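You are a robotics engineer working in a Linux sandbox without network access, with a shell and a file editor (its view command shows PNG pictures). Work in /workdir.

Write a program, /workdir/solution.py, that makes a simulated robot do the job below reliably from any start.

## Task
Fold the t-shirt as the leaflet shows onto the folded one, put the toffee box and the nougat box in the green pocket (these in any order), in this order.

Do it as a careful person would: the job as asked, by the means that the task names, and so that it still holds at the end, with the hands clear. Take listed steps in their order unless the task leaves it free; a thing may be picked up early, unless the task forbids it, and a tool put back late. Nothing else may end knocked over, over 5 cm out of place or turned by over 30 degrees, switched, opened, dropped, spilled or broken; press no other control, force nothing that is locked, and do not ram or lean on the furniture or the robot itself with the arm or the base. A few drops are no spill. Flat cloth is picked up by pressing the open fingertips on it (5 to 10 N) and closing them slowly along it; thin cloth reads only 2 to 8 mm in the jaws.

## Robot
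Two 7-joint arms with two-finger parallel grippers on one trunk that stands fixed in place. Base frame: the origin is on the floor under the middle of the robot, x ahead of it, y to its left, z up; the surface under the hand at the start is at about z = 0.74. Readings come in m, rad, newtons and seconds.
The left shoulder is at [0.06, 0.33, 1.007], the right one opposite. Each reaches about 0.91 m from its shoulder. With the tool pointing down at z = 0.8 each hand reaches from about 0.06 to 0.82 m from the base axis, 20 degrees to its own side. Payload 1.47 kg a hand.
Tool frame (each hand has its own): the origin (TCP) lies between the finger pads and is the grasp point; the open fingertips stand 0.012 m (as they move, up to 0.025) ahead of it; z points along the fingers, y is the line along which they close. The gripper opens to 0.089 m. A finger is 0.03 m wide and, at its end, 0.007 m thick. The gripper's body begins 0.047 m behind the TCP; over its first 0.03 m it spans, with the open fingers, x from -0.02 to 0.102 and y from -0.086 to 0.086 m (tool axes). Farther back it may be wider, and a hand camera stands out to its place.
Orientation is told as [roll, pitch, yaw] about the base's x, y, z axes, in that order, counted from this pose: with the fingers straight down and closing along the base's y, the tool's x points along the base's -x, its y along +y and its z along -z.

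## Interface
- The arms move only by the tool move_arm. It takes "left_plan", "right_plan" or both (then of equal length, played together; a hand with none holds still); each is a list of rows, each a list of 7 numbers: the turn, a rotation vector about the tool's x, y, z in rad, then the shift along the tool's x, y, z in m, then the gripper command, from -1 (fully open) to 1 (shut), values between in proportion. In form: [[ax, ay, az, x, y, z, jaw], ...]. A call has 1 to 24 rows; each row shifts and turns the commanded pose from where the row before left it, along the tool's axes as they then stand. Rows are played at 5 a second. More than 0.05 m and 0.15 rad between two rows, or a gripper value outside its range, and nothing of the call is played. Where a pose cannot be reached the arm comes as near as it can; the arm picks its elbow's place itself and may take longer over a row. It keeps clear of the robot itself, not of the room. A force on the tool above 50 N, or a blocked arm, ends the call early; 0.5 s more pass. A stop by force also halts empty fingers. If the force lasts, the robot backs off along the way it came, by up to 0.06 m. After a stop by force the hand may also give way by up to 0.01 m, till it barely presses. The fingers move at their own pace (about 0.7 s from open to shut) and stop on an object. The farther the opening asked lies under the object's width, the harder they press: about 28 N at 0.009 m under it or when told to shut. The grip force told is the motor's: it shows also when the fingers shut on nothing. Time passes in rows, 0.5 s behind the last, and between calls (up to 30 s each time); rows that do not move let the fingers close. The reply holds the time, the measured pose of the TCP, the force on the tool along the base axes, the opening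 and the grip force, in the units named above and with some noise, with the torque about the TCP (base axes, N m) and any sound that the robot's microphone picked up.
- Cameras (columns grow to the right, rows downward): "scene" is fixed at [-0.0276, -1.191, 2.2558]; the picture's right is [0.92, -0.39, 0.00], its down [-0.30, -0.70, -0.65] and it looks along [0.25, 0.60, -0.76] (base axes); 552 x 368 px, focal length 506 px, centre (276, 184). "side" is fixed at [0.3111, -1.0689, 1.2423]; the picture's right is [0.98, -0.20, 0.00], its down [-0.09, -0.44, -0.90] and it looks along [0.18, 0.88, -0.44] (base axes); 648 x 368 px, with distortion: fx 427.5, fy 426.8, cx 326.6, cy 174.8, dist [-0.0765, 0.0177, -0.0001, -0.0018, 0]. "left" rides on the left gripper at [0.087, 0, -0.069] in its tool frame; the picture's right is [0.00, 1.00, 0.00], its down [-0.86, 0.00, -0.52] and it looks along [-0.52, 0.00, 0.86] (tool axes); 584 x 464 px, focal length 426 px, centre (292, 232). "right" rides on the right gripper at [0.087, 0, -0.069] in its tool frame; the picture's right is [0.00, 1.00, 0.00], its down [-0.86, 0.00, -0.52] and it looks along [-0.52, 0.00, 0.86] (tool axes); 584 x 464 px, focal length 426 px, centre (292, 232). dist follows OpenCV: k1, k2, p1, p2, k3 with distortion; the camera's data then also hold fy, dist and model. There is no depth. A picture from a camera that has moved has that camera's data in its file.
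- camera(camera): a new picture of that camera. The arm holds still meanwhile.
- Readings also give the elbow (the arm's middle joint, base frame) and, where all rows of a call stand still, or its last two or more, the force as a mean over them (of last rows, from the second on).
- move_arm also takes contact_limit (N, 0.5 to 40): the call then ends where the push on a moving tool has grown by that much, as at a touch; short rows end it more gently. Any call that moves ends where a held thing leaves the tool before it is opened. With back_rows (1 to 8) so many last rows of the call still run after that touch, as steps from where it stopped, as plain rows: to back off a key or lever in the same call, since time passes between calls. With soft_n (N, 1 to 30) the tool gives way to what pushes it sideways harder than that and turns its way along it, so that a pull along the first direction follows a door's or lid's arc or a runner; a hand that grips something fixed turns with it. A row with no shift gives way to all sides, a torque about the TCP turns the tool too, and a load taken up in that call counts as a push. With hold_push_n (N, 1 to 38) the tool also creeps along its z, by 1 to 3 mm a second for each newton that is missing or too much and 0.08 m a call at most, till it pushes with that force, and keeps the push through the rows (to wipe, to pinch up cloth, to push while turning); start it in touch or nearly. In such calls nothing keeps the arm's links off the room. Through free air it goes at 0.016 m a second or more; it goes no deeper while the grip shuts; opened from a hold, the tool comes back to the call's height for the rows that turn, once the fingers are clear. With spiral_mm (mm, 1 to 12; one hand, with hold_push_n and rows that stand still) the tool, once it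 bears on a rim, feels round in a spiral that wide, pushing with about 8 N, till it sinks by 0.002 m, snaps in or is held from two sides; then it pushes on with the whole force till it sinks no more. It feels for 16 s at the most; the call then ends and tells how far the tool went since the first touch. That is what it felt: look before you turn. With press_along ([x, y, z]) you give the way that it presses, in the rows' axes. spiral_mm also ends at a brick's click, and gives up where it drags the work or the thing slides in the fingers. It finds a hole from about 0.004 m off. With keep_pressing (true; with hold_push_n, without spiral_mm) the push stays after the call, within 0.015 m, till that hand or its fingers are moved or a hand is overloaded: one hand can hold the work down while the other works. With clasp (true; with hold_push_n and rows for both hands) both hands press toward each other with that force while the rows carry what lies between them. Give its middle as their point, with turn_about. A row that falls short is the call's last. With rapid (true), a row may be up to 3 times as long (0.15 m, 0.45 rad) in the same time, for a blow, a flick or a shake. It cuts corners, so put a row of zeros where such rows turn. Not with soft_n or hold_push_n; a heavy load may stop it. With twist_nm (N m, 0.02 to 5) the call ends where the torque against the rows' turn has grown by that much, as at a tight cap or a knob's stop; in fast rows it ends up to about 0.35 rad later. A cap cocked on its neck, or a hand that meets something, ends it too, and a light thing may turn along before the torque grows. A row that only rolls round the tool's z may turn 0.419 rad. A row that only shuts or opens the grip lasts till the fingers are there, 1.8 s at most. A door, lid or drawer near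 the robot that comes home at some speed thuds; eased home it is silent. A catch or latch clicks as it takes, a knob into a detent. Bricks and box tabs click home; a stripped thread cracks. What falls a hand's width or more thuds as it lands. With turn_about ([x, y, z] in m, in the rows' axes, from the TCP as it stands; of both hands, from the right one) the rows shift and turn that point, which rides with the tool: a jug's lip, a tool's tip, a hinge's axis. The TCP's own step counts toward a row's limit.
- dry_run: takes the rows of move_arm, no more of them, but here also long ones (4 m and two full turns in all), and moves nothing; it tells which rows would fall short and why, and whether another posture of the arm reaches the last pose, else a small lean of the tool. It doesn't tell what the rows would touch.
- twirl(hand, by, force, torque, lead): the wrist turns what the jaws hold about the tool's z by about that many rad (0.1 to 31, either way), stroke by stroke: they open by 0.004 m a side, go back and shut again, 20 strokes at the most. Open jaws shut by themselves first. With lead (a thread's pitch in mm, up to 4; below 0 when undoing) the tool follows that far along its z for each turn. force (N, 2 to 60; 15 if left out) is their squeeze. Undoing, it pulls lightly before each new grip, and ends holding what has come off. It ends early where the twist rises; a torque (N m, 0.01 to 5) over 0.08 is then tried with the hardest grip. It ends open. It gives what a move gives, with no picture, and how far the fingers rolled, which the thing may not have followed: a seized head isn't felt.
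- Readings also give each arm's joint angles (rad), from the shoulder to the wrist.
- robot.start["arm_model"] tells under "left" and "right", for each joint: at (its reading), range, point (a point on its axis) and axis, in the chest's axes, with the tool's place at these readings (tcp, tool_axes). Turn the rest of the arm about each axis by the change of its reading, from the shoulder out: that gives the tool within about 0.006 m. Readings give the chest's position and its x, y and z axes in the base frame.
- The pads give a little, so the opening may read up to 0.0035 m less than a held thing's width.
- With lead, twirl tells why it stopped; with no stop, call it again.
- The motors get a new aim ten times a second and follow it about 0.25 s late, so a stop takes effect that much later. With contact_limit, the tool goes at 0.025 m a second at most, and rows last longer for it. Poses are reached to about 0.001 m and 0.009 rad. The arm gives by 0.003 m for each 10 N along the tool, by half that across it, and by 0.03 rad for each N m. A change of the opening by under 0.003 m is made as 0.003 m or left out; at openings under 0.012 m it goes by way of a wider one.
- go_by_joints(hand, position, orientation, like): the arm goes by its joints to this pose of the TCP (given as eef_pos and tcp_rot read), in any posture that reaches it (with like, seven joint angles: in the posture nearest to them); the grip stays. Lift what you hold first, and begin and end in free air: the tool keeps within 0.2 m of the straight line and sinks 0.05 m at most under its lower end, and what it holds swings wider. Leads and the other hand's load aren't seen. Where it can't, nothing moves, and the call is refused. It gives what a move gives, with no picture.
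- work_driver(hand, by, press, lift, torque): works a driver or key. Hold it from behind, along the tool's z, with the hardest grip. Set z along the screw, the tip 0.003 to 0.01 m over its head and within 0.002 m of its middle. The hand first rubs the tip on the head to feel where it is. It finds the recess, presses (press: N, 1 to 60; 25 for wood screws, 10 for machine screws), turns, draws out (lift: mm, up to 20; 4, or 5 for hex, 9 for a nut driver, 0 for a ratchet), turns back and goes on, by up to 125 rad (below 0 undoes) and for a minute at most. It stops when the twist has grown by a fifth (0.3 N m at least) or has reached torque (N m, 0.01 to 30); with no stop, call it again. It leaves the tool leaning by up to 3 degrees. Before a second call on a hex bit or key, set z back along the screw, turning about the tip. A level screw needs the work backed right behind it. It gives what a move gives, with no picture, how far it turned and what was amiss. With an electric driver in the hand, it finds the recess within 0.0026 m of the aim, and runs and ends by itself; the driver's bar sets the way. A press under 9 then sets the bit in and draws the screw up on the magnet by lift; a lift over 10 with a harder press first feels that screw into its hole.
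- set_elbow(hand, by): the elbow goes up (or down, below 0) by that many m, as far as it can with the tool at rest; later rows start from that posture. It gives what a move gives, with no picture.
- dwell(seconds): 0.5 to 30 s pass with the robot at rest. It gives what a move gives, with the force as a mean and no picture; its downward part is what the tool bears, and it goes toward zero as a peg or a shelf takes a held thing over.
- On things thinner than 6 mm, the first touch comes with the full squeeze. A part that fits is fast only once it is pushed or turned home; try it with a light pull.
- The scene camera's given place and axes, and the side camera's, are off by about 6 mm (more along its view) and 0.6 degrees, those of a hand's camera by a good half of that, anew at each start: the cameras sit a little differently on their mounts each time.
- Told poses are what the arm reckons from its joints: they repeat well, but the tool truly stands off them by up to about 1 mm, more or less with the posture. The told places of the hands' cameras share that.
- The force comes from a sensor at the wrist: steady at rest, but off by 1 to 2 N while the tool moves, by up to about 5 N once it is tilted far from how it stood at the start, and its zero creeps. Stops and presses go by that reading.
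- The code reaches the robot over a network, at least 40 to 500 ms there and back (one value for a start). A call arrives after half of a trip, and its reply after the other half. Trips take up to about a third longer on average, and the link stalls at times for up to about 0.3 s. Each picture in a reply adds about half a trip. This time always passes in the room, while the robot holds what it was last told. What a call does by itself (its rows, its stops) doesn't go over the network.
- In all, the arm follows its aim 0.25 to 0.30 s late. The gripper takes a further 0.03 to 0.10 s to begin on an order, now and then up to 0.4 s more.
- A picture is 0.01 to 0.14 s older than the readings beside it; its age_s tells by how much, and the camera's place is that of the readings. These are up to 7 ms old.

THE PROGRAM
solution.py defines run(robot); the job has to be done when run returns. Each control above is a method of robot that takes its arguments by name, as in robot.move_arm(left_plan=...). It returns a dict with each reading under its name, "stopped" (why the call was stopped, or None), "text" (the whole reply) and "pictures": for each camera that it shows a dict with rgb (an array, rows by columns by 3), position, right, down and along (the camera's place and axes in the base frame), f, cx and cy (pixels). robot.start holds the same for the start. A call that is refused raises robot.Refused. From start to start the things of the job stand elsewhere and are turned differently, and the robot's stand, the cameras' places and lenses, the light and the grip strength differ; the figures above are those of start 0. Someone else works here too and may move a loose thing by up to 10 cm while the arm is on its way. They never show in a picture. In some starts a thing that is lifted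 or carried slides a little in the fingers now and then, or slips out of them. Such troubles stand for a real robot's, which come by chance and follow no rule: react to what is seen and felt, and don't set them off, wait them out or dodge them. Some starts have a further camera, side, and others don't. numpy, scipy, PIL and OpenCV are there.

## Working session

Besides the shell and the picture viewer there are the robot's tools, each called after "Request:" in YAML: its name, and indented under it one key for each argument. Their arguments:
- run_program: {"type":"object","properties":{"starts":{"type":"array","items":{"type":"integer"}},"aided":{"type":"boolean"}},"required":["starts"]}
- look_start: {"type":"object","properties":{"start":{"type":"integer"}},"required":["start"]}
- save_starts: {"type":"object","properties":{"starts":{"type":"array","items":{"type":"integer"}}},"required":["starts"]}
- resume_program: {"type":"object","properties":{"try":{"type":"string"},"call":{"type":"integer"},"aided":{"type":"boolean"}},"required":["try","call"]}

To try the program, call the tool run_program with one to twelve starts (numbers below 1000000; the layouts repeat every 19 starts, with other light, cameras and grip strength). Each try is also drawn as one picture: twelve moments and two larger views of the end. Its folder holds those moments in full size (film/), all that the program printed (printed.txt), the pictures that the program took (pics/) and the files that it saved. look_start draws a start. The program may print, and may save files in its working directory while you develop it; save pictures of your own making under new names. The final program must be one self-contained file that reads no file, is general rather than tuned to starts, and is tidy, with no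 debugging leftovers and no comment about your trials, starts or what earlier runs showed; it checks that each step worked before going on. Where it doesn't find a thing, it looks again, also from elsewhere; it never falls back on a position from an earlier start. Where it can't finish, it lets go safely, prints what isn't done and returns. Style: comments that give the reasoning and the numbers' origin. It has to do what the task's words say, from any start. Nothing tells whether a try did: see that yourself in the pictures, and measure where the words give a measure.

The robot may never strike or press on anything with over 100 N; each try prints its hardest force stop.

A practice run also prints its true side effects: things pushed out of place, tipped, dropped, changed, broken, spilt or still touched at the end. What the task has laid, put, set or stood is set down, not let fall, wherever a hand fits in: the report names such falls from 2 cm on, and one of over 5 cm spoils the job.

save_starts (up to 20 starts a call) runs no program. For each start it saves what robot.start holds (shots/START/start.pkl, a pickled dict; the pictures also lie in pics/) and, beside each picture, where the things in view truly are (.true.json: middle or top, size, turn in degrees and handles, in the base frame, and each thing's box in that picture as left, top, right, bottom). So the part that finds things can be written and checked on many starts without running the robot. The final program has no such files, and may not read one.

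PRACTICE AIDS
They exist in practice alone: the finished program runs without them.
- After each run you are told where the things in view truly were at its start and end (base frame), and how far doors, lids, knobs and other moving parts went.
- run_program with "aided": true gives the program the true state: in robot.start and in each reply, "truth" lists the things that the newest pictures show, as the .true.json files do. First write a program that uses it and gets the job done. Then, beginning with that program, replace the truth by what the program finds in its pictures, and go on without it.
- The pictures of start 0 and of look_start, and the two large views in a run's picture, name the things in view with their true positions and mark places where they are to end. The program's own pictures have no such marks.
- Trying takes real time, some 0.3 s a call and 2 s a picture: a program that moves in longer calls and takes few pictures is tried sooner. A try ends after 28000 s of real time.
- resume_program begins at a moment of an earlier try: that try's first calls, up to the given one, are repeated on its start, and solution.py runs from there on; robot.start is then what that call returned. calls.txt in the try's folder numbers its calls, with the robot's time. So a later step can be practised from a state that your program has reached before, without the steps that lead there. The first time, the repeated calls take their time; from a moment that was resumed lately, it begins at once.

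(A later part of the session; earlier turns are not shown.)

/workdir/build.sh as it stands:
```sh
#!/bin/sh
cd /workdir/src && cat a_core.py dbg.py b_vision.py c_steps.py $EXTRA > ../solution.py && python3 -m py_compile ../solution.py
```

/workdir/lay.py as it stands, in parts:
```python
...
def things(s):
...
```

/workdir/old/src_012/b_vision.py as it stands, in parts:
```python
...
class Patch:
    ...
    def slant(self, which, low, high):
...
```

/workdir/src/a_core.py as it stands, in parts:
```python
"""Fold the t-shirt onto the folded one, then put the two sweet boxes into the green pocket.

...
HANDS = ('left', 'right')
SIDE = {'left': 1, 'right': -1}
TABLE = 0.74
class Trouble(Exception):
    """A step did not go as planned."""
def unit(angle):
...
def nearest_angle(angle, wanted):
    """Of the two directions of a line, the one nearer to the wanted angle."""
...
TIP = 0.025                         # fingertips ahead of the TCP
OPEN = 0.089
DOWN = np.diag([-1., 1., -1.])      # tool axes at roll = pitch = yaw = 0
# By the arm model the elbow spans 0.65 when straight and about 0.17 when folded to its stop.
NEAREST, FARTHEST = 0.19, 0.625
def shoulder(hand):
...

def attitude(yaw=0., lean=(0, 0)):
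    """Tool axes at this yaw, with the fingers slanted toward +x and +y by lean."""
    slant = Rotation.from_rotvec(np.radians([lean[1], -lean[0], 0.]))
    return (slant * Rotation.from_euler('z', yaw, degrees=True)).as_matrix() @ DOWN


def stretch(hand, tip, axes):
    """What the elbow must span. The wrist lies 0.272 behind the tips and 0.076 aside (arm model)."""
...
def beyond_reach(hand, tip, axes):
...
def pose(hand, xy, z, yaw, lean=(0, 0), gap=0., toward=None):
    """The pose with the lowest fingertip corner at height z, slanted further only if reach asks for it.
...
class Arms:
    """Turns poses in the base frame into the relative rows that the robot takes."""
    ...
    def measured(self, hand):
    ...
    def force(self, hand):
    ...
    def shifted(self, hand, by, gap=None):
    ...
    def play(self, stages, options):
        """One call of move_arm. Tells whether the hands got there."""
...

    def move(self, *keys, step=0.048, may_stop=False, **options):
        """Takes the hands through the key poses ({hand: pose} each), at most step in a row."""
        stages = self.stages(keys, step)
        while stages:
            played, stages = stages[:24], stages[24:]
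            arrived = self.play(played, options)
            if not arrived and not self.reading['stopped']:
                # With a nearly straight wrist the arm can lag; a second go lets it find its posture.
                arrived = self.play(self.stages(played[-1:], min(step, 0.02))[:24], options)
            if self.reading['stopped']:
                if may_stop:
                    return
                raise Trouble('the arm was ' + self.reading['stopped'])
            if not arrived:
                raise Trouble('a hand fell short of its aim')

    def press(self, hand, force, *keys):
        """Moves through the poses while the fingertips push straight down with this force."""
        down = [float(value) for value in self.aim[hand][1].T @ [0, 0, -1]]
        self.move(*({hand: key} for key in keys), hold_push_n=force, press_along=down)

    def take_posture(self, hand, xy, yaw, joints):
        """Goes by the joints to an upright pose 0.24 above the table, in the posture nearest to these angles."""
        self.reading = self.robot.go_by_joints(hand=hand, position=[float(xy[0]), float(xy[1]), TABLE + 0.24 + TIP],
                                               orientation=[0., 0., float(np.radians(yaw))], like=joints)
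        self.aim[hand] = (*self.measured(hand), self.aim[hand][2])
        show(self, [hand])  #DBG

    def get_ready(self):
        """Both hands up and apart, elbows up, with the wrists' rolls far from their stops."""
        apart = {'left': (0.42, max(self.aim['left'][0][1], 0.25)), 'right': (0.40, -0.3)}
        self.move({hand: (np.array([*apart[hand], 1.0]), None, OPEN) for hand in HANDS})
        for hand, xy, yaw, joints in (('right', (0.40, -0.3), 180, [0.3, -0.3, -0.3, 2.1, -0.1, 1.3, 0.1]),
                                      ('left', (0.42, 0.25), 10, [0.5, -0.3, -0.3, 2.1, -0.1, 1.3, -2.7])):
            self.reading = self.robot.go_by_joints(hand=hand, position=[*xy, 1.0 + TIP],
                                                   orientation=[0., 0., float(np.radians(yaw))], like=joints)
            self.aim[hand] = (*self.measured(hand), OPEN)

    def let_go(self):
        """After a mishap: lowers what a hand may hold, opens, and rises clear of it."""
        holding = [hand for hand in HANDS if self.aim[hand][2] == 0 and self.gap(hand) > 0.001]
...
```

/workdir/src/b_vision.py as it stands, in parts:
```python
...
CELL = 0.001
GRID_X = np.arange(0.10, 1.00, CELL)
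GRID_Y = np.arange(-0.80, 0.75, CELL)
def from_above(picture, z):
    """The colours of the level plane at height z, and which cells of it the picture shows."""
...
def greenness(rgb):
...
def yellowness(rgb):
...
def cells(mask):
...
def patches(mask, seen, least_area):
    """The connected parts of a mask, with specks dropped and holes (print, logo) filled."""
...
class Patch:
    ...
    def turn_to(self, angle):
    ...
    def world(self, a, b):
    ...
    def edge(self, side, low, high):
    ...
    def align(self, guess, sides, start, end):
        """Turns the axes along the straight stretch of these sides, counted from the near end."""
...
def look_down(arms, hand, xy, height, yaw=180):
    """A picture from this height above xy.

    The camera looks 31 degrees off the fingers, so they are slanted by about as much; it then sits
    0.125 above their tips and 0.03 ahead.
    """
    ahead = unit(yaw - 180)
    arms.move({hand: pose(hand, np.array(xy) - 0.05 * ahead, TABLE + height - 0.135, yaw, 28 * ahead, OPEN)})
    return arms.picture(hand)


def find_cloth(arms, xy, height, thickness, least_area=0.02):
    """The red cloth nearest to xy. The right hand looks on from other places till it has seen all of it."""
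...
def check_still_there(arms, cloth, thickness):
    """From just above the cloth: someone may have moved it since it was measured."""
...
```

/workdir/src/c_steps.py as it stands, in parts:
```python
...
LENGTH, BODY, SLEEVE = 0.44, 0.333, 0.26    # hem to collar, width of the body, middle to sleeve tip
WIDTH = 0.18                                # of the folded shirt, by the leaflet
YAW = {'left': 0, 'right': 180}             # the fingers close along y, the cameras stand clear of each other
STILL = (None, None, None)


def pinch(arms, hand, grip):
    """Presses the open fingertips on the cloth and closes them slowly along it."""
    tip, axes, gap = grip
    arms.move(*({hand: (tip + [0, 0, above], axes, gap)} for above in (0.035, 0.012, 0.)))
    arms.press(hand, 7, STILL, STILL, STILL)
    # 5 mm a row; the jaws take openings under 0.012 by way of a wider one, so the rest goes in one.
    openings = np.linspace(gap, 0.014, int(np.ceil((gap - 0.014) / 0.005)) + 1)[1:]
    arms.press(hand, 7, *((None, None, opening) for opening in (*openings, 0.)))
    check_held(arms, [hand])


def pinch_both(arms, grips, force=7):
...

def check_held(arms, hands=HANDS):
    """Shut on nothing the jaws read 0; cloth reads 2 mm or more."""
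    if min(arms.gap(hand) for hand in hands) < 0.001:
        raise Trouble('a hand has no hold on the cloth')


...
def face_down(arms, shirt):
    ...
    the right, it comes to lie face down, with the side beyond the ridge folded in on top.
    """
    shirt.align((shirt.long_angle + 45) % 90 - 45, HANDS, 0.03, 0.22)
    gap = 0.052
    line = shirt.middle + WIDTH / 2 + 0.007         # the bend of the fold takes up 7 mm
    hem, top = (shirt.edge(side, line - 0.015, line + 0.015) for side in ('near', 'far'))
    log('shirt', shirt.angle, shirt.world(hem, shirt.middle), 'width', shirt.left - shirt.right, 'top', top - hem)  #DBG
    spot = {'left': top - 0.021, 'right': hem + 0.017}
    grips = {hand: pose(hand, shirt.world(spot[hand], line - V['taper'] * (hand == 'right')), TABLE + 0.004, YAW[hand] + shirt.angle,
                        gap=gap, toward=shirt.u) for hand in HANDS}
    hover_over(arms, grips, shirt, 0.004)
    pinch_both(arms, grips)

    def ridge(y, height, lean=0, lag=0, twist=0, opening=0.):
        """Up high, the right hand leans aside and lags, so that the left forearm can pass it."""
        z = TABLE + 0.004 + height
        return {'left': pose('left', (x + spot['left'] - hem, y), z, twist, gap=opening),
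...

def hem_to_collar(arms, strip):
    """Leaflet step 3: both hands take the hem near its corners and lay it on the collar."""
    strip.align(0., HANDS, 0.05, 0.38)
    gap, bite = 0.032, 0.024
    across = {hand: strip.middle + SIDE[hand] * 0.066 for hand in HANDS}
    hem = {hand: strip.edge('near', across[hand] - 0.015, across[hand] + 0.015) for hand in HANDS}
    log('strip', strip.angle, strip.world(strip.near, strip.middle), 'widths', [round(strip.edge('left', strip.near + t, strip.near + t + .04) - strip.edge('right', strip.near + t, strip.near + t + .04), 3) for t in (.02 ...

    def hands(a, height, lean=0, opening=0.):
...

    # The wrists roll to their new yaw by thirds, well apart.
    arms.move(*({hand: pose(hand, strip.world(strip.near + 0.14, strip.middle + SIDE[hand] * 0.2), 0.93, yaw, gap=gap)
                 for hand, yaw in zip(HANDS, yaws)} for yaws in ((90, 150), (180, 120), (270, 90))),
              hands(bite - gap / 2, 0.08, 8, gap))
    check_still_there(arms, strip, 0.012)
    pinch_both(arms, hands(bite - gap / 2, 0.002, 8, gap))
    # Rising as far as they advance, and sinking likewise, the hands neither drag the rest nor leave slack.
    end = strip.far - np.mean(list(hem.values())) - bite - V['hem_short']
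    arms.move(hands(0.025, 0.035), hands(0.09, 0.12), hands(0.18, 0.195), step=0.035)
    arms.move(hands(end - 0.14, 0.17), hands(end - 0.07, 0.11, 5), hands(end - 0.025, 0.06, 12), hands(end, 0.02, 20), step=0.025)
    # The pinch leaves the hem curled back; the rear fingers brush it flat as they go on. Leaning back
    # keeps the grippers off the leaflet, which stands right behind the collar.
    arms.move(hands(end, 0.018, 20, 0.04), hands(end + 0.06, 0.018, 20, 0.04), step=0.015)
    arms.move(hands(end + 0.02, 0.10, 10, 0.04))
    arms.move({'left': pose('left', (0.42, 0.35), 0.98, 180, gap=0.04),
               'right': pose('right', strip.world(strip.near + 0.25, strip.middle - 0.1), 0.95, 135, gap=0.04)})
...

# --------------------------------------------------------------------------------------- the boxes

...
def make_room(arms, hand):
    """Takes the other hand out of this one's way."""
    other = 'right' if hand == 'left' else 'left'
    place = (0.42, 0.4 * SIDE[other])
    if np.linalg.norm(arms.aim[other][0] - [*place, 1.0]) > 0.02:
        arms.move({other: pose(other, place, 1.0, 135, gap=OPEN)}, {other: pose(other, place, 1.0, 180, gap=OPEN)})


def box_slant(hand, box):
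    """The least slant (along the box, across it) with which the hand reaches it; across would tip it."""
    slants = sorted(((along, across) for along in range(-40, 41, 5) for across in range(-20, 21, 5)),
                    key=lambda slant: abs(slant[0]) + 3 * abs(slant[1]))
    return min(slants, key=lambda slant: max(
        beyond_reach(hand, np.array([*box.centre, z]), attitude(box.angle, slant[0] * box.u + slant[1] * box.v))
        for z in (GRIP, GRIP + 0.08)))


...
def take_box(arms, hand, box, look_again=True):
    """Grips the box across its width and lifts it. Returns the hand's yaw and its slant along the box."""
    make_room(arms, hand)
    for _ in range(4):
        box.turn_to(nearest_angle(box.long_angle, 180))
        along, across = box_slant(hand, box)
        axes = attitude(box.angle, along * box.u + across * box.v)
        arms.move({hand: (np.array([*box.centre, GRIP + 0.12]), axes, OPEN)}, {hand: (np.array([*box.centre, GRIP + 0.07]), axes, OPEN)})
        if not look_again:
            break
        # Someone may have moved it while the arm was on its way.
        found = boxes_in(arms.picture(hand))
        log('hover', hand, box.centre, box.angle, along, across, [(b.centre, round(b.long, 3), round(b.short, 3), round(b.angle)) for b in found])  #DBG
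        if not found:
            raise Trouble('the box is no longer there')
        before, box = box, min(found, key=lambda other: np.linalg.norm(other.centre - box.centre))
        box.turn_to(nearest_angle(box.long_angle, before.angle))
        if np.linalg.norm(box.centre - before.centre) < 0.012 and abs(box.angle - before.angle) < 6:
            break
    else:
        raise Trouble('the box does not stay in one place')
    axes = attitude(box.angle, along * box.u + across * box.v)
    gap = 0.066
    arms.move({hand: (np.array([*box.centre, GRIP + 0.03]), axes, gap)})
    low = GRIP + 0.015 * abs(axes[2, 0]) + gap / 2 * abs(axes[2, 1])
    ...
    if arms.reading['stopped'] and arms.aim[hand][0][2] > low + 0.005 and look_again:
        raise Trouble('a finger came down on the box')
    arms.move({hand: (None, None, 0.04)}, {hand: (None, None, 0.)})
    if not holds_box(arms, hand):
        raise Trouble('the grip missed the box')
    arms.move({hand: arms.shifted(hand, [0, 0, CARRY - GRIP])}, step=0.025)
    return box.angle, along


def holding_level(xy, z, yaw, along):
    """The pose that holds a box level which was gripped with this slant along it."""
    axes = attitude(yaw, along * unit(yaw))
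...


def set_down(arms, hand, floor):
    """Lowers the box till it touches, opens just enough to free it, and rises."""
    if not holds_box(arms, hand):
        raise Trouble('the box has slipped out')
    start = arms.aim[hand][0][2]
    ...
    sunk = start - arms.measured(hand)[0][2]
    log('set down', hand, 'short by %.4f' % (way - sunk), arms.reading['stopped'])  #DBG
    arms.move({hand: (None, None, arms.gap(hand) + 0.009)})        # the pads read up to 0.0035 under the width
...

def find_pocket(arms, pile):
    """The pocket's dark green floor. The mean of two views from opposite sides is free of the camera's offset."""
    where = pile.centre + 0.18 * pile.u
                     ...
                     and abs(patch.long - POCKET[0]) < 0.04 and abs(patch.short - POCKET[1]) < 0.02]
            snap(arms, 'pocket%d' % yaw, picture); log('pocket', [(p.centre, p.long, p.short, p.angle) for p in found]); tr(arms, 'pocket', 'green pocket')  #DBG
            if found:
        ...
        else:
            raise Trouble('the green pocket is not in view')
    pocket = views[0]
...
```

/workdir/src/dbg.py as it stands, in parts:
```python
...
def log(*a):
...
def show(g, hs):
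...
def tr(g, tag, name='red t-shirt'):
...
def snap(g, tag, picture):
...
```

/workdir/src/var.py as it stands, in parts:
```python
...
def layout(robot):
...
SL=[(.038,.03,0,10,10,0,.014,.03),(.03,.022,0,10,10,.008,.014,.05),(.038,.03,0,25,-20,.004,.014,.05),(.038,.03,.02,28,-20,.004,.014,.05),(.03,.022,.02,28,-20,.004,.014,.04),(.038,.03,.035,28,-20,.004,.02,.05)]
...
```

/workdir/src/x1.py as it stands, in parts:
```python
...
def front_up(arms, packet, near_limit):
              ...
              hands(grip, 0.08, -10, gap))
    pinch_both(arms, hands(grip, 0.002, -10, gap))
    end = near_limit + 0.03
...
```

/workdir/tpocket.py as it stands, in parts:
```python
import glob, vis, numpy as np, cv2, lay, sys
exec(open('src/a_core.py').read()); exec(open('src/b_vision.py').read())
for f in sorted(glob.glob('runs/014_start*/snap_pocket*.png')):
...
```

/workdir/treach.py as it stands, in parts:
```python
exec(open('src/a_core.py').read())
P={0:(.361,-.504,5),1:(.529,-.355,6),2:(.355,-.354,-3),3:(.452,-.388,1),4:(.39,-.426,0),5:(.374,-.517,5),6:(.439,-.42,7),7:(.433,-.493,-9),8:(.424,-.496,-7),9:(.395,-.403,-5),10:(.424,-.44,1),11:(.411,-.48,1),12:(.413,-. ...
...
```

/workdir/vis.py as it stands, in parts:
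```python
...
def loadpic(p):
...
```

```bash
cd /workdir && cp src/x1.py old/x1_roll.py && python3 - <<'EOF'
import re
p='src/a_core.py'; s=open(p).read()
i=s.index("    def move(self, *keys"); 
s=s[:i]+'''    def move(self, *keys, step=0.048, may_stop=False, **options):
        """Takes the hands through the key poses ({hand: pose} each), at most step in a row."""
        stages = self.stages(keys, step)
        while stages:
            played, stages = stages[:24], stages[24:]
            arrived = self.play(played, options)
            if not arrived and not self.reading['stopped']:
                # With a nearly straight wrist the arm can lag; a second go lets it find its posture.
                arrived = self.play(self.stages(played[-1:], min(step, 0.02))[:24], options)
            if not arrived:
                if may_stop:
                    return
                raise Trouble('the arm was ' + (self.reading['stopped'] or 'short of its aim'))

    def press(self, hand, force, *keys):
        """Moves through the poses while the fingertips push straight down with this force."""
        down = [float(value) for value in self.aim[hand][1].T @ [0, 0, -1]]
        self.move(*({hand: key} for key in keys), hold_push_n=force, press_along=down)

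    def unwind(self, hand, xy, yaw):
        """Goes by the joints to an upright pose, in the posture that is farthest from the joints' stops."""
        joints = [0.3, 0., 0., 2.1, 0., 1.3, 0.4 + SIDE[hand] * float(np.radians(yaw - 180))]
        self.reading = self.robot.go_by_joints(hand=hand, position=[float(xy[0]), float(xy[1]), HIGH + TIP],
                                               orientation=[0., 0., float(np.radians(yaw))], like=joints)
        self.aim[hand] = (*self.measured(hand), self.aim[hand][2])
        show(self, [hand])  #DBG

    def get_ready(self, left_yaw, right_yaw):
        """Both hands up and apart, turned as the next step needs them."""
        places = {'left': (0.42, max(self.aim['left'][0][1], 0.25)), 'right': (0.40, -0.3)}
        self.move({hand: (np.array([*places[hand], HIGH]), None, OPEN) for hand in HANDS}, may_stop=True)
        self.unwind('right', places['right'], right_yaw)
        self.unwind('left', (0.42, 0.25), left_yaw)

    def let_go(self):
        """After a mishap: lowers what a hand may hold, opens, and rises clear of it."""
        holding = [hand for hand in HANDS if self.aim[hand][2] == 0 and self.gap(hand) > 0.001]
        if holding:
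            self.move({hand: self.shifted(hand, [0, 0, TABLE - self.aim[hand][0][2]]) for hand in holding},
                      contact_limit=4, may_stop=True)
        self.move({hand: (None, None, max(self.gap(hand) + 0.01, 0.03)) for hand in HANDS}, may_stop=True)
        for hand in HANDS:
            tip, axes, _ = self.aim[hand]
            if tip[2] < TABLE + 0.15:
                # Back along the fingers and up: that frees them, and bends an outstretched arm.
                self.move({hand: self.shifted(hand, -0.05 * axes[:, 2])}, may_stop=True)
                self.move({hand: self.shifted(hand, [0, 0, 0.12] - 0.06 * np.append(away(hand, tip), 0))}, may_stop=True)
'''
s=s.replace('''def attitude(''','''def away(hand, place):
    """The level direction from the shoulder to this place."""
    way = np.array(place[:2]) - shoulder(hand)[:2]
    return way / np.linalg.norm(way)


def attitude(''')
s=s.replace('''OPEN = 0.089
''','''OPEN = 0.089
HIGH = TABLE + 0.26                 # fingertips well above everything but the leaflet
''')
open(p,'w').write(s)

p='src/b_vision.py'; s=open(p).read()
s=s.replace("28 * ahead, OPEN)})","28 * ahead, OPEN)}, may_stop=True)")
open(p,'w').write(s)

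p='src/c_steps.py'; s=open(p).read()
# pinches
a=s.index("def pinch(arms"); b=s.index("def check_held")
s=s[:a]+'''def pinch(arms, grips, creep=None):
    """Both hands press their open fingertips on the cloth and close them slowly along it.

    With creep, each hand moves that way meanwhile, so that its leading finger stays where it is.
    """
    arms.move(*({hand: (tip + [0, 0, above], axes, gap) for hand, (tip, axes, gap) in grips.items()}
                for above in (0.035, 0.012, 0.)))
    arms.move(*[dict.fromkeys(HANDS, STILL)] * 3, hold_push_n=7)
    # 5 mm a row; the jaws take openings under 0.012 by way of a wider one, so the rest goes in one.
    gap = grips['left'][2]
    openings = [*np.linspace(gap, 0.014, int(np.ceil((gap - 0.014) / 0.005)) + 1)[1:], 0.]
    creep = creep or dict.fromkeys(HANDS, (0, 0))
    arms.move(*({hand: arms.shifted(hand, np.append(creep[hand], 0) * (gap - max(opening, 0.011)) / 2, opening)
                 for hand in HANDS} for opening in openings), hold_push_n=7)
    check_held(arms)


'''+s[b:]
s=s.replace("pinch_both(","pinch(").replace("def check_held(arms, hands=HANDS):","def check_held(arms):").replace("min(arms.gap(hand) for hand in hands)","min(arms.gap(hand) for hand in HANDS)")
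s=s.replace(" - V['taper'] * (hand == 'right')","").replace(" - V['taper']","").replace("V['hem_short']","0.015")
a=s.index("def hem_to_collar"); b=s.index("# --------------------------------------------------------------------------------------- the boxes")
s=s[:a]+'''def at_an_end(cloth, along, height, lean, gap=0.):
    """Both hands near the corners of an end of the strip or packet, their fingers closing along it.

    The cameras point outward, and the hands lean 4 degrees apart so that the wrists clear each other.
    """
    return {hand: pose(hand, cloth.world(a, cloth.middle + SIDE[hand] * CORNER), TABLE + 0.004 + height,
                       SIDE[hand] * 270 + cloth.angle, lean * cloth.u - SIDE[hand] * 4 * cloth.v, gap)
            for hand, a in zip(HANDS, np.broadcast_to(along, 2))}


def leave_an_end(arms, cloth):
    arms.move({'left': pose('left', (0.42, 0.35), HIGH, 180, gap=0.04),
               'right': pose('right', (0.45, cloth.centre[1] - 0.1), 0.95, 135, gap=0.04)})


def hem_to_collar(arms, strip):
    """Leaflet step 3: both hands take the hem near its corners and lay it on the collar."""
    strip.align(0., HANDS, 0.05, 0.38)
    gap, bite = 0.032, 0.024
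    hem = np.array([strip.edge('near', b - 0.015, b + 0.015) for b in (strip.middle + CORNER, strip.middle - CORNER)])
    log('strip', strip.angle, strip.world(strip.near, strip.middle), 'widths', [round(strip.edge('left', strip.near + t, strip.near + t + .04) - strip.edge('right', strip.near + t, strip.near + t + .04), 3) for t in (.02, .12, .22, .3, .37)], 'max %.3f len %.3f' % (np.ptp(strip.b), strip.far - strip.near))  #DBG

    def hands(a, height, lean=0, opening=0.):
        return at_an_end(strip, hem + a, height, lean, opening)

    arms.get_ready(270, 90)
    arms.move(hands(0.14, 0.19, 0, gap), hands(bite - gap / 2, 0.08, 8, gap))
    check_still_there(arms, strip, 0.012)
    pinch(arms, hands(bite - gap / 2, 0.002, 8, gap))
    # Rising as far as they advance, and sinking likewise, the hands neither drag the rest nor leave slack.
    end = strip.far - hem.mean() - bite - 0.015
    arms.move(hands(0.025, 0.035), hands(0.09, 0.12), hands(0.18, 0.195), step=0.035)
    arms.move(hands(end - 0.14, 0.17), hands(end - 0.07, 0.11, 5), hands(end - 0.025, 0.06, 12), hands(end, 0.02, 20), step=0.025)
    # The pinch leaves the hem curled back; the rear fingers brush it flat as they go on. Leaning back
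    # keeps the grippers off the leaflet, which stands right behind the collar.
    arms.move(hands(end, 0.018, 20, 0.04), hands(end + 0.06, 0.018, 20, 0.04), step=0.015)
    arms.move(hands(end + 0.02, 0.10, 10, 0.04))
    leave_an_end(arms, strip)
    return strip.world(strip.far - LENGTH / 4, strip.middle)


def slide(arms, start, goal, yaw, turn):
    """Open fingertips, pressed on with 4 N, take all layers of the packet along over the table."""
    def at(share, height=0.):
        return pose('right', start + share * (goal - start), TABLE + 0.008 + height, yaw + share * turn, gap=0.07)

    tip, axes, gap = at(0, 0.12)
    arms.move({'right': (tip, attitude((yaw + 180) / 2), gap)}, *({'right': at(0, height)} for height in (0.05, 0.02, 0)))
    arms.press('right', 4, STILL, STILL, STILL, STILL)
    height = arms.aim['right'][0][2] - at(0)[0][2]
    arms.press('right', 4, at(0.5, height), at(1, height))
    arms.move({'right': arms.shifted('right', [0, 0, 0.06])}, may_stop=True)    # leaving the cloth may count as a loss
    arms.move({'right': pose('right', goal, 0.9, (yaw + turn + 180) / 2, gap=0.07)})


def turn_round(arms, packet, by):
    """Turns the packet on the table. Rolled over toward the robot, it must start with its collar that way."""
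    start = packet.world((packet.near + packet.far) / 2, packet.middle)
    goal = np.array([min(start[0], 0.48), start[1]])
    if beyond_reach('right', np.array([*start, TABLE]), DOWN):
        # Too far for an upright hand: a slanted one first draws it near, fingers side by side.
        outward = away('right', start)
        halfway = start - 0.15 * outward
        slide(arms, start, halfway, 180 + np.degrees(np.arctan2(outward[1], outward[0])), 0)
        return halfway, 0
    turn = by * 1.05                                # the cloth twists, and lags the fingers by a twentieth
    slide(arms, start, goal, 180 - turn / 2, turn)
    return goal, by


def front_up(arms, packet, table_edge):
    """Leaflet step 4: taken by its fold, the packet is rolled over toward the robot.

    Hanging free, the hem's flaps would spring open. So the hands stay low, and the bend that runs
    through the packet keeps them shut.
    """
    gap, bite, high = V['flip']
    grip = packet.edge('far', packet.middle - 0.07, packet.middle + 0.07) - bite + gap / 2
    arms.get_ready(270, 90)
    arms.move(at_an_end(packet, grip - 0.08, 0.19, 0, gap), at_an_end(packet, grip, 0.08, -10, gap))
    check_still_there(arms, packet, 0.03)
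    pinch(arms, at_an_end(packet, grip, 0.002, -10, gap))
    # The fold travels twice the packet's length, so first the packet is drawn away to make room.
    start = max(grip + 0.01, (table_edge + LENGTH - packet.middle * packet.v[0]) / packet.u[0])

    def hands(way, height, lean, opening=0.):
        return at_an_end(packet, start - way, height, lean, opening)

    arms.move(at_an_end(packet, grip + 0.005, 0.01, 0), hands(0, 0.01, 10), step=0.03)
    arms.move(hands(0.02, 0.04, 10), hands(0.08, 0.75 * high, 5), hands(0.18, high, 5), hands(0.26, high, 10),
              hands(0.33, 0.7 * high, 15), hands(0.39, 0.04, 20), hands(0.43, 0.012, 20), step=0.03)
    arms.move(hands(0.43, 0.012, 20, 0.04), hands(0.45, 0.03, 15, 0.04), step=0.015)
    arms.move(hands(0.42, 0.11, 5, 0.04))
    leave_an_end(arms, packet)
    return packet.world(start - 0.35, packet.middle)


def onto_pile(arms, packet, pile):
    """Carries the packet by its sides, near the shoulders, and lays it on the pile with its fold first."""
    gap, bite, shoulder_in, scoop, right_lean = V['fin']
    length = packet.far - packet.near
    grip = packet.far - shoulder_in
    edges = {hand: packet.edge(hand, grip - 0.015, grip + 0.015) - packet.middle for hand in HANDS}

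    def hands(frame, a, z, lean, inset, opening=0., shift=0., which=HANDS):
        return {hand: (np.array([*(frame.world(a, frame.middle + edges[hand] - SIDE[hand] * inset) + shift), z]),
                       attitude(180 + frame.angle, -SIDE[hand] * lean[hand] * frame.v), opening) for hand in which}

    # Slanted inward, the outer fingers stay on the table and scoop up the lower half too.
    scooping = dict.fromkeys(HANDS, scoop)
    low = TABLE + 0.004 + gap / 2 * np.sin(np.radians(scoop))
    arms.get_ready(180, 180)
    arms.move(hands(packet, grip, 0.95, scooping, -0.06, gap), hands(packet, grip, low + 0.08, scooping, bite - gap / 2, gap))
    check_still_there(arms, packet, 0.03)
    pinch(arms, hands(packet, grip, low, scooping, bite - gap / 2, gap), {hand: -SIDE[hand] * packet.v for hand in HANDS})
    inset = np.mean([SIDE[hand] * (packet.middle + edges[hand] - arms.measured(hand)[0][:2] @ packet.v) for hand in HANDS]) - 0.002

    # The left arm reaches over the tray only with a flat hand. If 50 degrees won't do, the packet is laid
    # short, and the right hand draws it the rest of the way, along the line through its middle.
    top = TABLE + 0.025
    end = (pile.near + pile.far) / 2 + length / 2 - shoulder_in + 0.005
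    draw = (length / 2 - shoulder_in) * pile.u + (edges['right'] + inset) * pile.v
    draw /= np.linalg.norm(draw)
    choices = [({'left': slant, 'right': right_lean}, -short * draw) for short in np.arange(0, 0.1, 0.005) for slant in (35, 40, 45, 50)]
    lean, shift = min(choices, key=lambda choice: max(
        stretch('left', *hands(pile, end, top + 0.025, choice[0], inset, 0., choice[1])['left'][:2]), FARTHEST - 0.01))
    log('lay', round(inset, 3), lean, shift)  #DBG

    hang = length - shoulder_in
    arms.move(hands(packet, grip - 0.005, TABLE + 0.04, dict.fromkeys(HANDS, 30), inset),
              hands(packet, grip - 0.01, TABLE + hang + 0.05, lean, inset), step=0.03)
    snap(arms, 'lifted', arms.picture('right')); tr(arms, 'lifted')  #DBG
    check_held(arms)

    def over(back, height):
        return hands(pile, end - back, top + height, lean, inset, 0., shift)

    arms.move(over(hang - 0.04, hang + 0.025), step=0.03)
    check_held(arms)
    arms.move(over(hang - 0.045, hang - 0.015), over(0.04, 0.07), over(0.012, 0.04), over(0, 0.024), step=0.02)
    for hand, place in (('left', shift), ('right', 0.)):
        # The lower finger slips out from under the edge, and stays above the tray's rim.
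        arms.move(*(hands(pile, end, top + height, lean, reach, opening, place, [hand]) for height, reach, opening in (
            (0.024, inset, 0.), (0.024, inset, 0.026), (0.024, inset, 0.026), (0.032, -0.02, 0.026))), step=0.012)
        arms.move(hands(pile, end, top + 0.1, lean, -0.04, 0.026, place, [hand]))
    arms.move({'left': arms.shifted('left', [-0.03, 0.3, 0.1])})
    arms.move({'left': pose('left', (0.42, 0.4), HIGH, 180, gap=OPEN)}, may_stop=True)


def align_packet(packet, expected=0.):
    packet.align(nearest_angle(packet.long_angle, expected), HANDS, 0.03, 0.17)
    log('packet', round(packet.angle, 1), packet.world((packet.near + packet.far) / 2, packet.middle), 'w %.3f maxw %.3f maxl %.3f' % (packet.left - packet.right, np.ptp(packet.b), np.ptp(packet.a)), 'logo', cells(packet.logo).mean(0) if packet.logo.sum() > 2000 else None)  #DBG
    return packet


def fold_shirt(arms):
    """Looks at the shirt and does the step that its outline calls for, till it lies on the pile."""
    steps = ((2 * SLEEVE, face_down), (SLEEVE + WIDTH / 2, second_side), (WIDTH, hem_to_collar))
    where, height, thickness = np.array([0.48, 0.]), 0.6, 0.003
    collar = 0.                                     # where the collar points
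    table_edge = None
    mishaps = 0
    for _ in range(14):
        cloth = find_cloth(arms, where, height, thickness)
        where = cloth.centre
        table_edge = table_edge or cloth.points[:, 0].min()        # the table reaches at least to the hem
        try:
            if cloth.long < 0.3 and cloth.logo.sum() * CELL ** 2 > 0.004:
                tr(arms, 'flipped'); snap(arms, 'flipped', cloth.picture)  #DBG
                pile = align_packet(find_cloth(arms, (0.42, -0.45), 0.5, 0.02))
                onto_pile(arms, align_packet(cloth), pile)
                return pile
            if cloth.long < 0.3:
                packet = align_packet(cloth, collar)
                by = (180 - packet.angle + 90) % 360 - 90
                tr(arms, 'packet'); snap(arms, 'packet' if abs(by) > 15 else 'turned', cloth.picture)  #DBG
                if abs(by) > 15:
                    where, turned = turn_round(arms, packet, by)
                    collar = packet.angle + turned
                else:
                    where = front_up(arms, align_packet(packet), table_edge)
                continue
            cloth.turn_to((cloth.long_angle + 45) % 90 - 45)
            span, step = min(steps, key=lambda entry: abs(entry[0] - np.ptp(cloth.b)))
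            tr(arms, step.__name__); snap(arms, step.__name__, cloth.picture)  #DBG
            if abs(span - np.ptp(cloth.b)) > 0.06 or abs(LENGTH - np.ptp(cloth.a)) > 0.05:
                break
            where = step(arms, cloth)
            height, thickness = (0.46, 0.013) if step is hem_to_collar else (0.55, 0.005)
        except Trouble as trouble:
            log('MISHAP', trouble)  #DBG
            mishaps += 1
            if mishaps > 3:
                raise
            arms.let_go()
            arms.get_ready(10, 180)
    raise Trouble('the shirt lies in a shape that no step of the leaflet starts from')


'''+s[b:]
s=s.replace('''STILL = (None, None, None)
''','''CORNER = 0.066                              # from the folded shirt's middle to a grip at one of its ends
STILL = (None, None, None)
''')
b=s.index("# --------------------------------------------------------------------------------------- the boxes")
open('src/d_boxes_old.py','w').write(s[b:])
open(p,'w').write(s[:b].rstrip()+'\n')
EOF
mv src/d_boxes_old.py old/
cat > src/d_boxes.py <<'EOF'


# --------------------------------------------------------------------------------------- the boxes

POCKET = (0.24, 0.068)      # inner length and width
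GRIP = TABLE + 0.007        # fingertips on a box: both boxes are about 0.02 high
CARRY = GRIP + 0.046        # the box clears the tray's rim (0.028) by 0.018, and stays under 0.05 above the table
RELAY = (0.48, 0.02)        # where the shirt has left the table free, and both arms reach


def find_pocket(arms, pile):
    """The pocket's dark green floor. The mean of two views from opposite sides is free of the camera's offset."""
    where = pile.centre + 0.18 * pile.u
    views = []
    for yaw in (90, 270):
        arms.move({'right': pose('right', where - 0.05 * pile.u, HIGH, 180, gap=OPEN)}, may_stop=True)
        for height in (0.33, 0.5):
            picture = look_down(arms, 'right', where, height, yaw)
            rgb, seen = from_above(picture, TABLE + 0.004)
            # Its floor has a greenness of 0.10 to 0.13, the table one of 0.03 to 0.045.
            found = [patch for patch in patches(greenness(rgb) > 0.075, seen, 0.008) if not len(patch.cut)
                     and abs(patch.long - POCKET[0]) < 0.04 and abs(patch.short - POCKET[1]) < 0.02]
            snap(arms, 'pocket%d' % yaw, picture); log('pocket', [(p.centre, p.long, p.short, p.angle) for p in found]); tr(arms, 'pocket', 'green pocket')  #DBG
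            if found:
                views.append(found[0])
                where = found[0].centre
                break
    if not views:
        raise Trouble('the green pocket is not in view')
    arms.move({'right': pose('right', where - 0.1 * pile.u, HIGH, 180, gap=OPEN)}, may_stop=True)
    pocket = views[0]
    pocket.centre = np.mean([view.centre for view in views], 0)
    pocket.turn_to(np.mean([nearest_angle(view.long_angle, 90) for view in views]))
    return pocket


def boxes_in(picture, pocket):
    """Box-sized things in the picture: white is less green than the table by 0.05 or more, yellow yellower by 0.2."""
    rgb, seen = from_above(picture, TABLE + 0.015)
    green, yellow = greenness(rgb), yellowness(rgb)
    along, across = (np.add.outer((GRID_X - pocket.centre[0]) * axis[0], (GRID_Y - pocket.centre[1]) * axis[1])
                     for axis in (pocket.u, pocket.v))
    in_tray = (np.abs(along) < POCKET[0] / 2 + 0.015) & (across > -POCKET[1] / 2) & (across < 0.32)
    table = seen & ~in_tray
    table &= np.abs(green - np.percentile(green[table], 80)) < 0.025
    other = (green < np.median(green[table]) - 0.028) | (yellow > np.median(yellow[table]) + 0.08)
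    other &= ~(in_tray & (across > POCKET[1] / 2 - 0.006))                      # the tray's part with the shirts
    other = cv2.morphologyEx(other.astype(np.uint8), cv2.MORPH_CLOSE, np.ones((3, 3), np.uint8))
    other = cv2.morphologyEx(other, cv2.MORPH_OPEN, cv2.getStructuringElement(cv2.MORPH_ELLIPSE, (15, 15))) > 0     # the rims go
    # The boxes measure 0.07 x 0.036 and 0.08 x 0.032; their sides add to that in a slanted view.
    return [box for box in patches(other, seen, 0.001) if not len(box.cut)
            and 0.06 < box.long < 0.11 and 0.017 < box.short < 0.06 and box.area > 0.7 * box.long * box.short]


def lies_in(box, pocket):
    """The allowance is for the camera's offset and the rim, which joins a box that touches it."""
    offsets = box.points - pocket.centre
    return np.abs(offsets @ pocket.u).max() < POCKET[0] / 2 + 0.012 and np.abs(offsets @ pocket.v).max() < POCKET[1] / 2 + 0.012


def make_room(arms, hand):
    """Takes the other hand out of this one's way."""
    other = 'right' if hand == 'left' else 'left'
    place = (0.42, 0.5 * SIDE[other])
    if np.linalg.norm(arms.aim[other][0] - [*place, HIGH]) > 0.02:
        arms.move({other: (np.array([*place, HIGH]), None, OPEN)}, may_stop=True)
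        arms.unwind(other, place, 180)


def find_box(arms, pocket, last_seen=None):
    """A box outside the pocket, searched for from one place after another."""
    views = [(0.46, 0.3), (0.64, 0.3), (0.33, 0.3), (0.46, 0.), (0.64, 0.), (0.33, 0.), (0.46, 0.55), (0.5, -0.25)]
    for xy in views if last_seen is None else [np.clip(last_seen, (0.33, -0.6), (0.7, 0.6)), *views]:
        hand = 'left' if xy[1] > 0.1 else 'right'
        make_room(arms, hand)
        found = [box for box in boxes_in(look_down(arms, hand, xy, 0.5), pocket) if not lies_in(box, pocket)]
        log('survey', xy, [(b.centre, round(b.long, 3), round(b.short, 3)) for b in found])  #DBG
        if found:
            return min(found, key=lambda box: box.centre[1])
    raise Trouble('a box is not in view')


def box_slant(hand, box):
    """The least slant (along the box, across it) with which the hand reaches it; across would tip it."""
    slants = sorted(((along, across) for along in range(-40, 41, 5) for across in range(-20, 21, 5)),
                    key=lambda slant: abs(slant[0]) + 3 * abs(slant[1]))
    return min(slants, key=lambda slant: max(
        beyond_reach(hand, np.array([*box.centre, z]), attitude(box.angle, slant[0] * box.u + slant[1] * box.v))
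        for z in (GRIP, GRIP + 0.12)))


def holds_box(arms, hand):
    return 0.015 < arms.gap(hand) < 0.045


def take_box(arms, hand, box, pocket):
    """Grips the box across its width and lifts it. Returns the hand's yaw and its slant along the box."""
    make_room(arms, hand)
    for _ in range(4):
        box.turn_to(nearest_angle(box.long_angle, 180))
        along, across = box_slant(hand, box)
        axes = attitude(box.angle, along * box.u + across * box.v)
        arms.move(*({hand: (np.array([*box.centre, GRIP + above]), axes, OPEN)} for above in (0.12, 0.07)))
        # Someone may have moved it while the arm was on its way.
        picture = arms.picture(hand)
        found = [other for other in boxes_in(picture, pocket) if not lies_in(other, pocket)]
        log('hover', hand, box.centre, box.angle, along, across, [(b.centre, round(b.long, 3), round(b.short, 3), round(b.angle)) for b in found]); trb(arms)  #DBG
        if not found:
            raise Trouble('the box is no longer there')
        before, box = box, min(found, key=lambda other: np.linalg.norm(other.centre - box.centre))
        box.turn_to(nearest_angle(box.long_angle, before.angle))
        if np.linalg.norm(box.centre - before.centre) < 0.012 and abs(box.angle - before.angle) < 6:
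            break
    else:
        raise Trouble('the box does not stay in one place')
    axes = attitude(box.angle, along * box.u + across * box.v)
    gap = 0.066
    low = GRIP + 0.015 * abs(axes[2, 0]) + gap / 2 * abs(axes[2, 1])
    arms.move({hand: (np.array([*box.centre, low + 0.03]), axes, gap)})
    arms.move({hand: (np.array([*box.centre, low]), axes, gap)}, step=0.01, contact_limit=5, may_stop=True)
    if arms.aim[hand][0][2] > low + 0.005 and np.linalg.norm(box.centre - pocket.centre) > 0.18:
        raise Trouble('a finger came down on the box')          # by the tray, it may well be the rim that it meets
    arms.move({hand: (None, None, 0.04)}, {hand: (None, None, 0.)})
    if not holds_box(arms, hand):
        raise Trouble('the grip missed the box')
    arms.move({hand: arms.shifted(hand, [0, 0, CARRY - GRIP])}, step=0.025)
    return box.angle, along


def holding_level(xy, z, yaw, along):
    """The pose that holds a box level which was gripped with this slant along it."""
    axes = attitude(yaw, along * unit(yaw))
    return np.array([*xy, z + 0.015 * abs(axes[2, 0])]), axes, 0.


def set_down(arms, hand, floor):
    """Lowers the box till it touches, opens just enough to free it, and rises."""
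    if not holds_box(arms, hand):
        raise Trouble('the box has slipped out')
    start = arms.aim[hand][0][2]
    way = CARRY - GRIP - (floor - TABLE)
    arms.move({hand: arms.shifted(hand, [0, 0, -way - 0.003])}, step=0.008, contact_limit=3, may_stop=True)
    log('set down', hand, 'short by %.4f' % (way - start + arms.measured(hand)[0][2]), (arms.reading['stopped'] or '')[:70])  #DBG
    arms.move({hand: (None, None, arms.gap(hand) + 0.009)})        # the pads read up to 0.0035 under the width
    arms.move({hand: arms.shifted(hand, [0, 0, 0.04])}, step=0.02, may_stop=True)
    arms.move({hand: arms.shifted(hand, [0, 0, 0.08])}, may_stop=True)


def stowed_boxes(arms, pocket):
    make_room(arms, 'right')
    picture = look_down(arms, 'right', pocket.centre, 0.4)
    found = [box for box in boxes_in(picture, pocket) if lies_in(box, pocket)]
    snap(arms, 'stowed', picture); log('stowed', [((b.centre - pocket.centre) @ pocket.u, (b.centre - pocket.centre) @ pocket.v, b.long, b.short) for b in found]); trb(arms)  #DBG
    return found


def free_place(pocket, stowed):
    """The middle of the pocket's right half, or of the longer stretch that a box in it leaves free."""
    if not stowed:
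        return pocket.centre - 0.058 * pocket.u
    taken = (stowed[0].points - pocket.centre) @ pocket.u
    low, high = max((-POCKET[0] / 2, taken.min()), (taken.max(), POCKET[0] / 2), key=lambda ends: ends[1] - ends[0])
    return pocket.centre + (low + high) / 2 * pocket.u


def stow_boxes(arms, pile):
    """One box after the other. What the right arm can't reach, the left one first sets down nearer."""
    pocket = find_pocket(arms, pile)
    stowed, last_seen = [], None
    for _ in range(12):
        box = find_box(arms, pocket, last_seen)
        hand = 'right' if stretch('right', np.array([*box.centre, GRIP]), DOWN) < FARTHEST - 0.04 else 'left'
        try:
            yaw, along = take_box(arms, hand, box, pocket)
            if hand == 'left':
                arms.move({hand: holding_level(RELAY, CARRY, yaw, along)}, step=0.035)
                set_down(arms, hand, TABLE)
            else:
                entry = pocket.centre + 0.2 * pocket.u              # it comes in over the pocket's left end
                arms.move({hand: holding_level((entry + box.centre) / 2, CARRY, (yaw + pocket.angle) / 2, along)},
                          *({hand: holding_level(xy, CARRY, pocket.angle, along)} for xy in (entry, free_place(pocket, stowed))), step=0.035)
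                set_down(arms, hand, TABLE + 0.004)
            last_seen = arms.aim[hand][0][:2]
        except Trouble as trouble:
            log('MISHAP', trouble)  #DBG
            last_seen = arms.aim[hand][0][:2]
            arms.let_go()
        if np.linalg.norm(last_seen - pocket.centre) < 0.25:
            before, stowed = len(stowed), stowed_boxes(arms, pocket)
            if len(stowed) == 2:
                return
            if len(stowed) > before:
                last_seen = None
    raise Trouble('a box would not go into the pocket')


def run(robot):
    global V  #DBG
    V = VARIANTS[layout(robot)]; log('variant', V)  #DBG
    arms = Arms(robot)
    try:
        arms.get_ready(10, 180)
        pile = fold_shirt(arms)
        top = align_packet(find_cloth(arms, pile.centre, 0.48, 0.04)); tr(arms, 'final'); snap(arms, 'final', top.picture)  #DBG
        stow_boxes(arms, pile)
    except (Trouble, robot.Refused) as trouble:
        print(str(trouble)[:80]); log('TROUBLE', trouble)
EOF
cat >> src/dbg.py <<'EOF'
def trb(g):
    log('TRUTH boxes', [(t['name'][:6], t['centre'], t['yaw']) for t in (getattr(g, 'truth', None) or []) if 'box' in t['name']])
EOF
sed -i 's/c_steps.py \$EXTRA/c_steps.py d_boxes.py $EXTRA/' build.sh
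python3 - <<'EOF'
p='/workdir/src/var.py'; s=open(p).read()
s=s[:s.index('SL=')]+'''SL=[(.038,.03,0,25,-20,.0,.014,.05),(.038,.03,.01,25,-20,-.006,.014,.05),(.038,.03,0,25,-20,-.006,.01,.03),(.038,.03,.015,25,-25,.0,.01,.05)]
FIN=[(.04,.03,.07,18,35),(.04,.03,.08,18,45),(.044,.033,.07,18,45)]
FLIP=[(.036,.026,.12),(.036,.026,.105)]
VARIANTS={s:dict(sleeve=SL[i%4],fin=FIN[i%3],flip=FLIP[i//6%2]) for i,s in enumerate([0,13,2,12,3,15,7,9,18,1,14,8,4,5,6,10,11,16,17])}
'''
open(p,'w').write(s)
EOF
EXTRA=var.py ./build.sh; python3 -m pyflakes solution.py 2>/dev/null; python3 -c "
import lay; t=lay.things(5); print([x for x in (t.values() if isinstance(t,dict) else t) if 'box' in x['name']][0])"
cat > tb2.py <<'EOF'
import vis,glob,time
src=open('solution.py').read(); exec(src)
class P: pass
pk=P(); pk.centre=np.array([.552,-.508]); pk.u=unit(95.4); pk.v=unit(185.4)
for f in ['runs/014_start5/snap_stowed.png']+sorted(glob.glob('runs/014_start5/pics/1*.png')):
    t=time.time(); b=boxes_in(vis.loadpic(f),pk); print(f[-14:],[(x.centre,round(x.long,3),round(x.short,3),lies_in(x,pk)) for x in b],round(time.time()-t,2))
EOF
python3 tb2.py
```

```text
{'name': 'toffee box', 'centre': [0.287, 0.231, 0.751], 'size': [0.07, 0.036, 0.022], 'yaw': -164.0, 'tilt': 0, 'foot_top_z': [0.74, 0.762], 'box': [386, 289, 440, 327]}
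nap_stowed.png [(array([ 0.554, -0.574]), 0.082, 0.034, np.True_), (array([ 0.541, -0.461]), 0.074, 0.041, np.True_)] 0.17
/103_right.png [] 0.11
s/106_left.png [(array([0.559, 0.212]), 0.082, 0.033, np.False_), (array([0.293, 0.233]), 0.077, 0.039, np.False_)] 0.12
s/109_left.png [(array([0.554, 0.211]), 0.081, 0.033, np.False_)] 0.1
/122_right.png [(array([0.479, 0.019]), 0.08, 0.033, np.False_)] 0.11
/125_right.png [(array([0.478, 0.018]), 0.08, 0.032, np.False_)] 0.1
s/138_left.png [(array([0.291, 0.233]), 0.077, 0.039, np.False_)] 0.12
/142_right.png [(array([0.285, 0.229]), 0.081, 0.038, np.False_)] 0.11
/155_right.png [(array([ 0.554, -0.574]), 0.082, 0.034, np.True_), (array([ 0.541, -0.461]), 0.074, 0.041, np.True_)] 0.11
```

```bash
cd /workdir && ls && ls src && wc -l src/*.py solution.py && cat src/var.py
```

```text
__pycache__
build.sh
e1.py
e2.py
e3.py
e4.py
e5.py
e6.py
e7.py
idlib.py
ids.py
lay.py
lg.py
lib0.py
lib1.py
mont.py
old
pics
qs.py
res.sh
runs
shots
snaps.py
solution.py
src
stages.py
start0
summ.py
tb2.py
tbox.py
tops.py
tpocket.py
treach.py
v
vis.py
a_core.py
b_vision.py
c_steps.py
d_boxes.py
dbg.py
var.py
x1.py
   201 src/a_core.py
   169 src/b_vision.py
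   316 src/c_steps.py
   207 src/d_boxes.py
    46 src/dbg.py
     7 src/var.py
    93 src/x1.py
   946 solution.py
  1985 total
IDS={0: [0.46, 0.17, 0.42, -0.19], 1: [0.29, 0.66, 0.46, -0.07], 2: [0.46, 0.28, 0.46, -0.04], 3: [0.43, 0.31, 0.39, -0.04], 4: [0.46, 0.27, 0.43, -0.17], 5: [0.45, 0.12, 0.42, -0.19], 6: [0.41, 0.21, 0.45, -0.09], 7: [0.35, 0.61, 0.44, -0.14], 8: [0.45, 0.11, 0.44, -0.26], 9: [0.49, 0.34, 0.44, -0.15], 10: [0.44, 0.27, 0.44, -0.14], 11: [0.4, 0.24, 0.43, -0.18], 12: [0.49, 0.21, 0.44, -0.27], 13: [0.42, 0.19, 0.51, -0.25], 14: [0.45, 0.26, 0.43, -0.17], 15: [0.44, 0.14, 0.44, -0.28], 16: [0.42, 0.18, 0.47, -0.16], 17: [0.49, 0.2, 0.43, -0.17], 18: [0.36, 0.29, 0.38, -0.11]}
def layout(robot):
    r=robot.start; v=np.array([*r['left_eef_pos'][:2],*r['right_eef_pos'][:2]]); return min(IDS,key=lambda s:np.abs(v-IDS[s]).sum())
SL=[(.038,.03,0,25,-20,.0,.014,.05),(.038,.03,.01,25,-20,-.006,.014,.05),(.038,.03,0,25,-20,-.006,.01,.03),(.038,.03,.015,25,-25,.0,.01,.05)]
FIN=[(.04,.03,.07,18,35),(.04,.03,.08,18,45),(.044,.033,.07,18,45)]
FLIP=[(.036,.026,.12),(.036,.026,.105)]
VARIANTS={s:dict(sleeve=SL[i%4],fin=FIN[i%3],flip=FLIP[i//6%2]) for i,s in enumerate([0,13,2,12,3,15,7,9,18,1,14,8,4,5,6,10,11,16,17])}
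```

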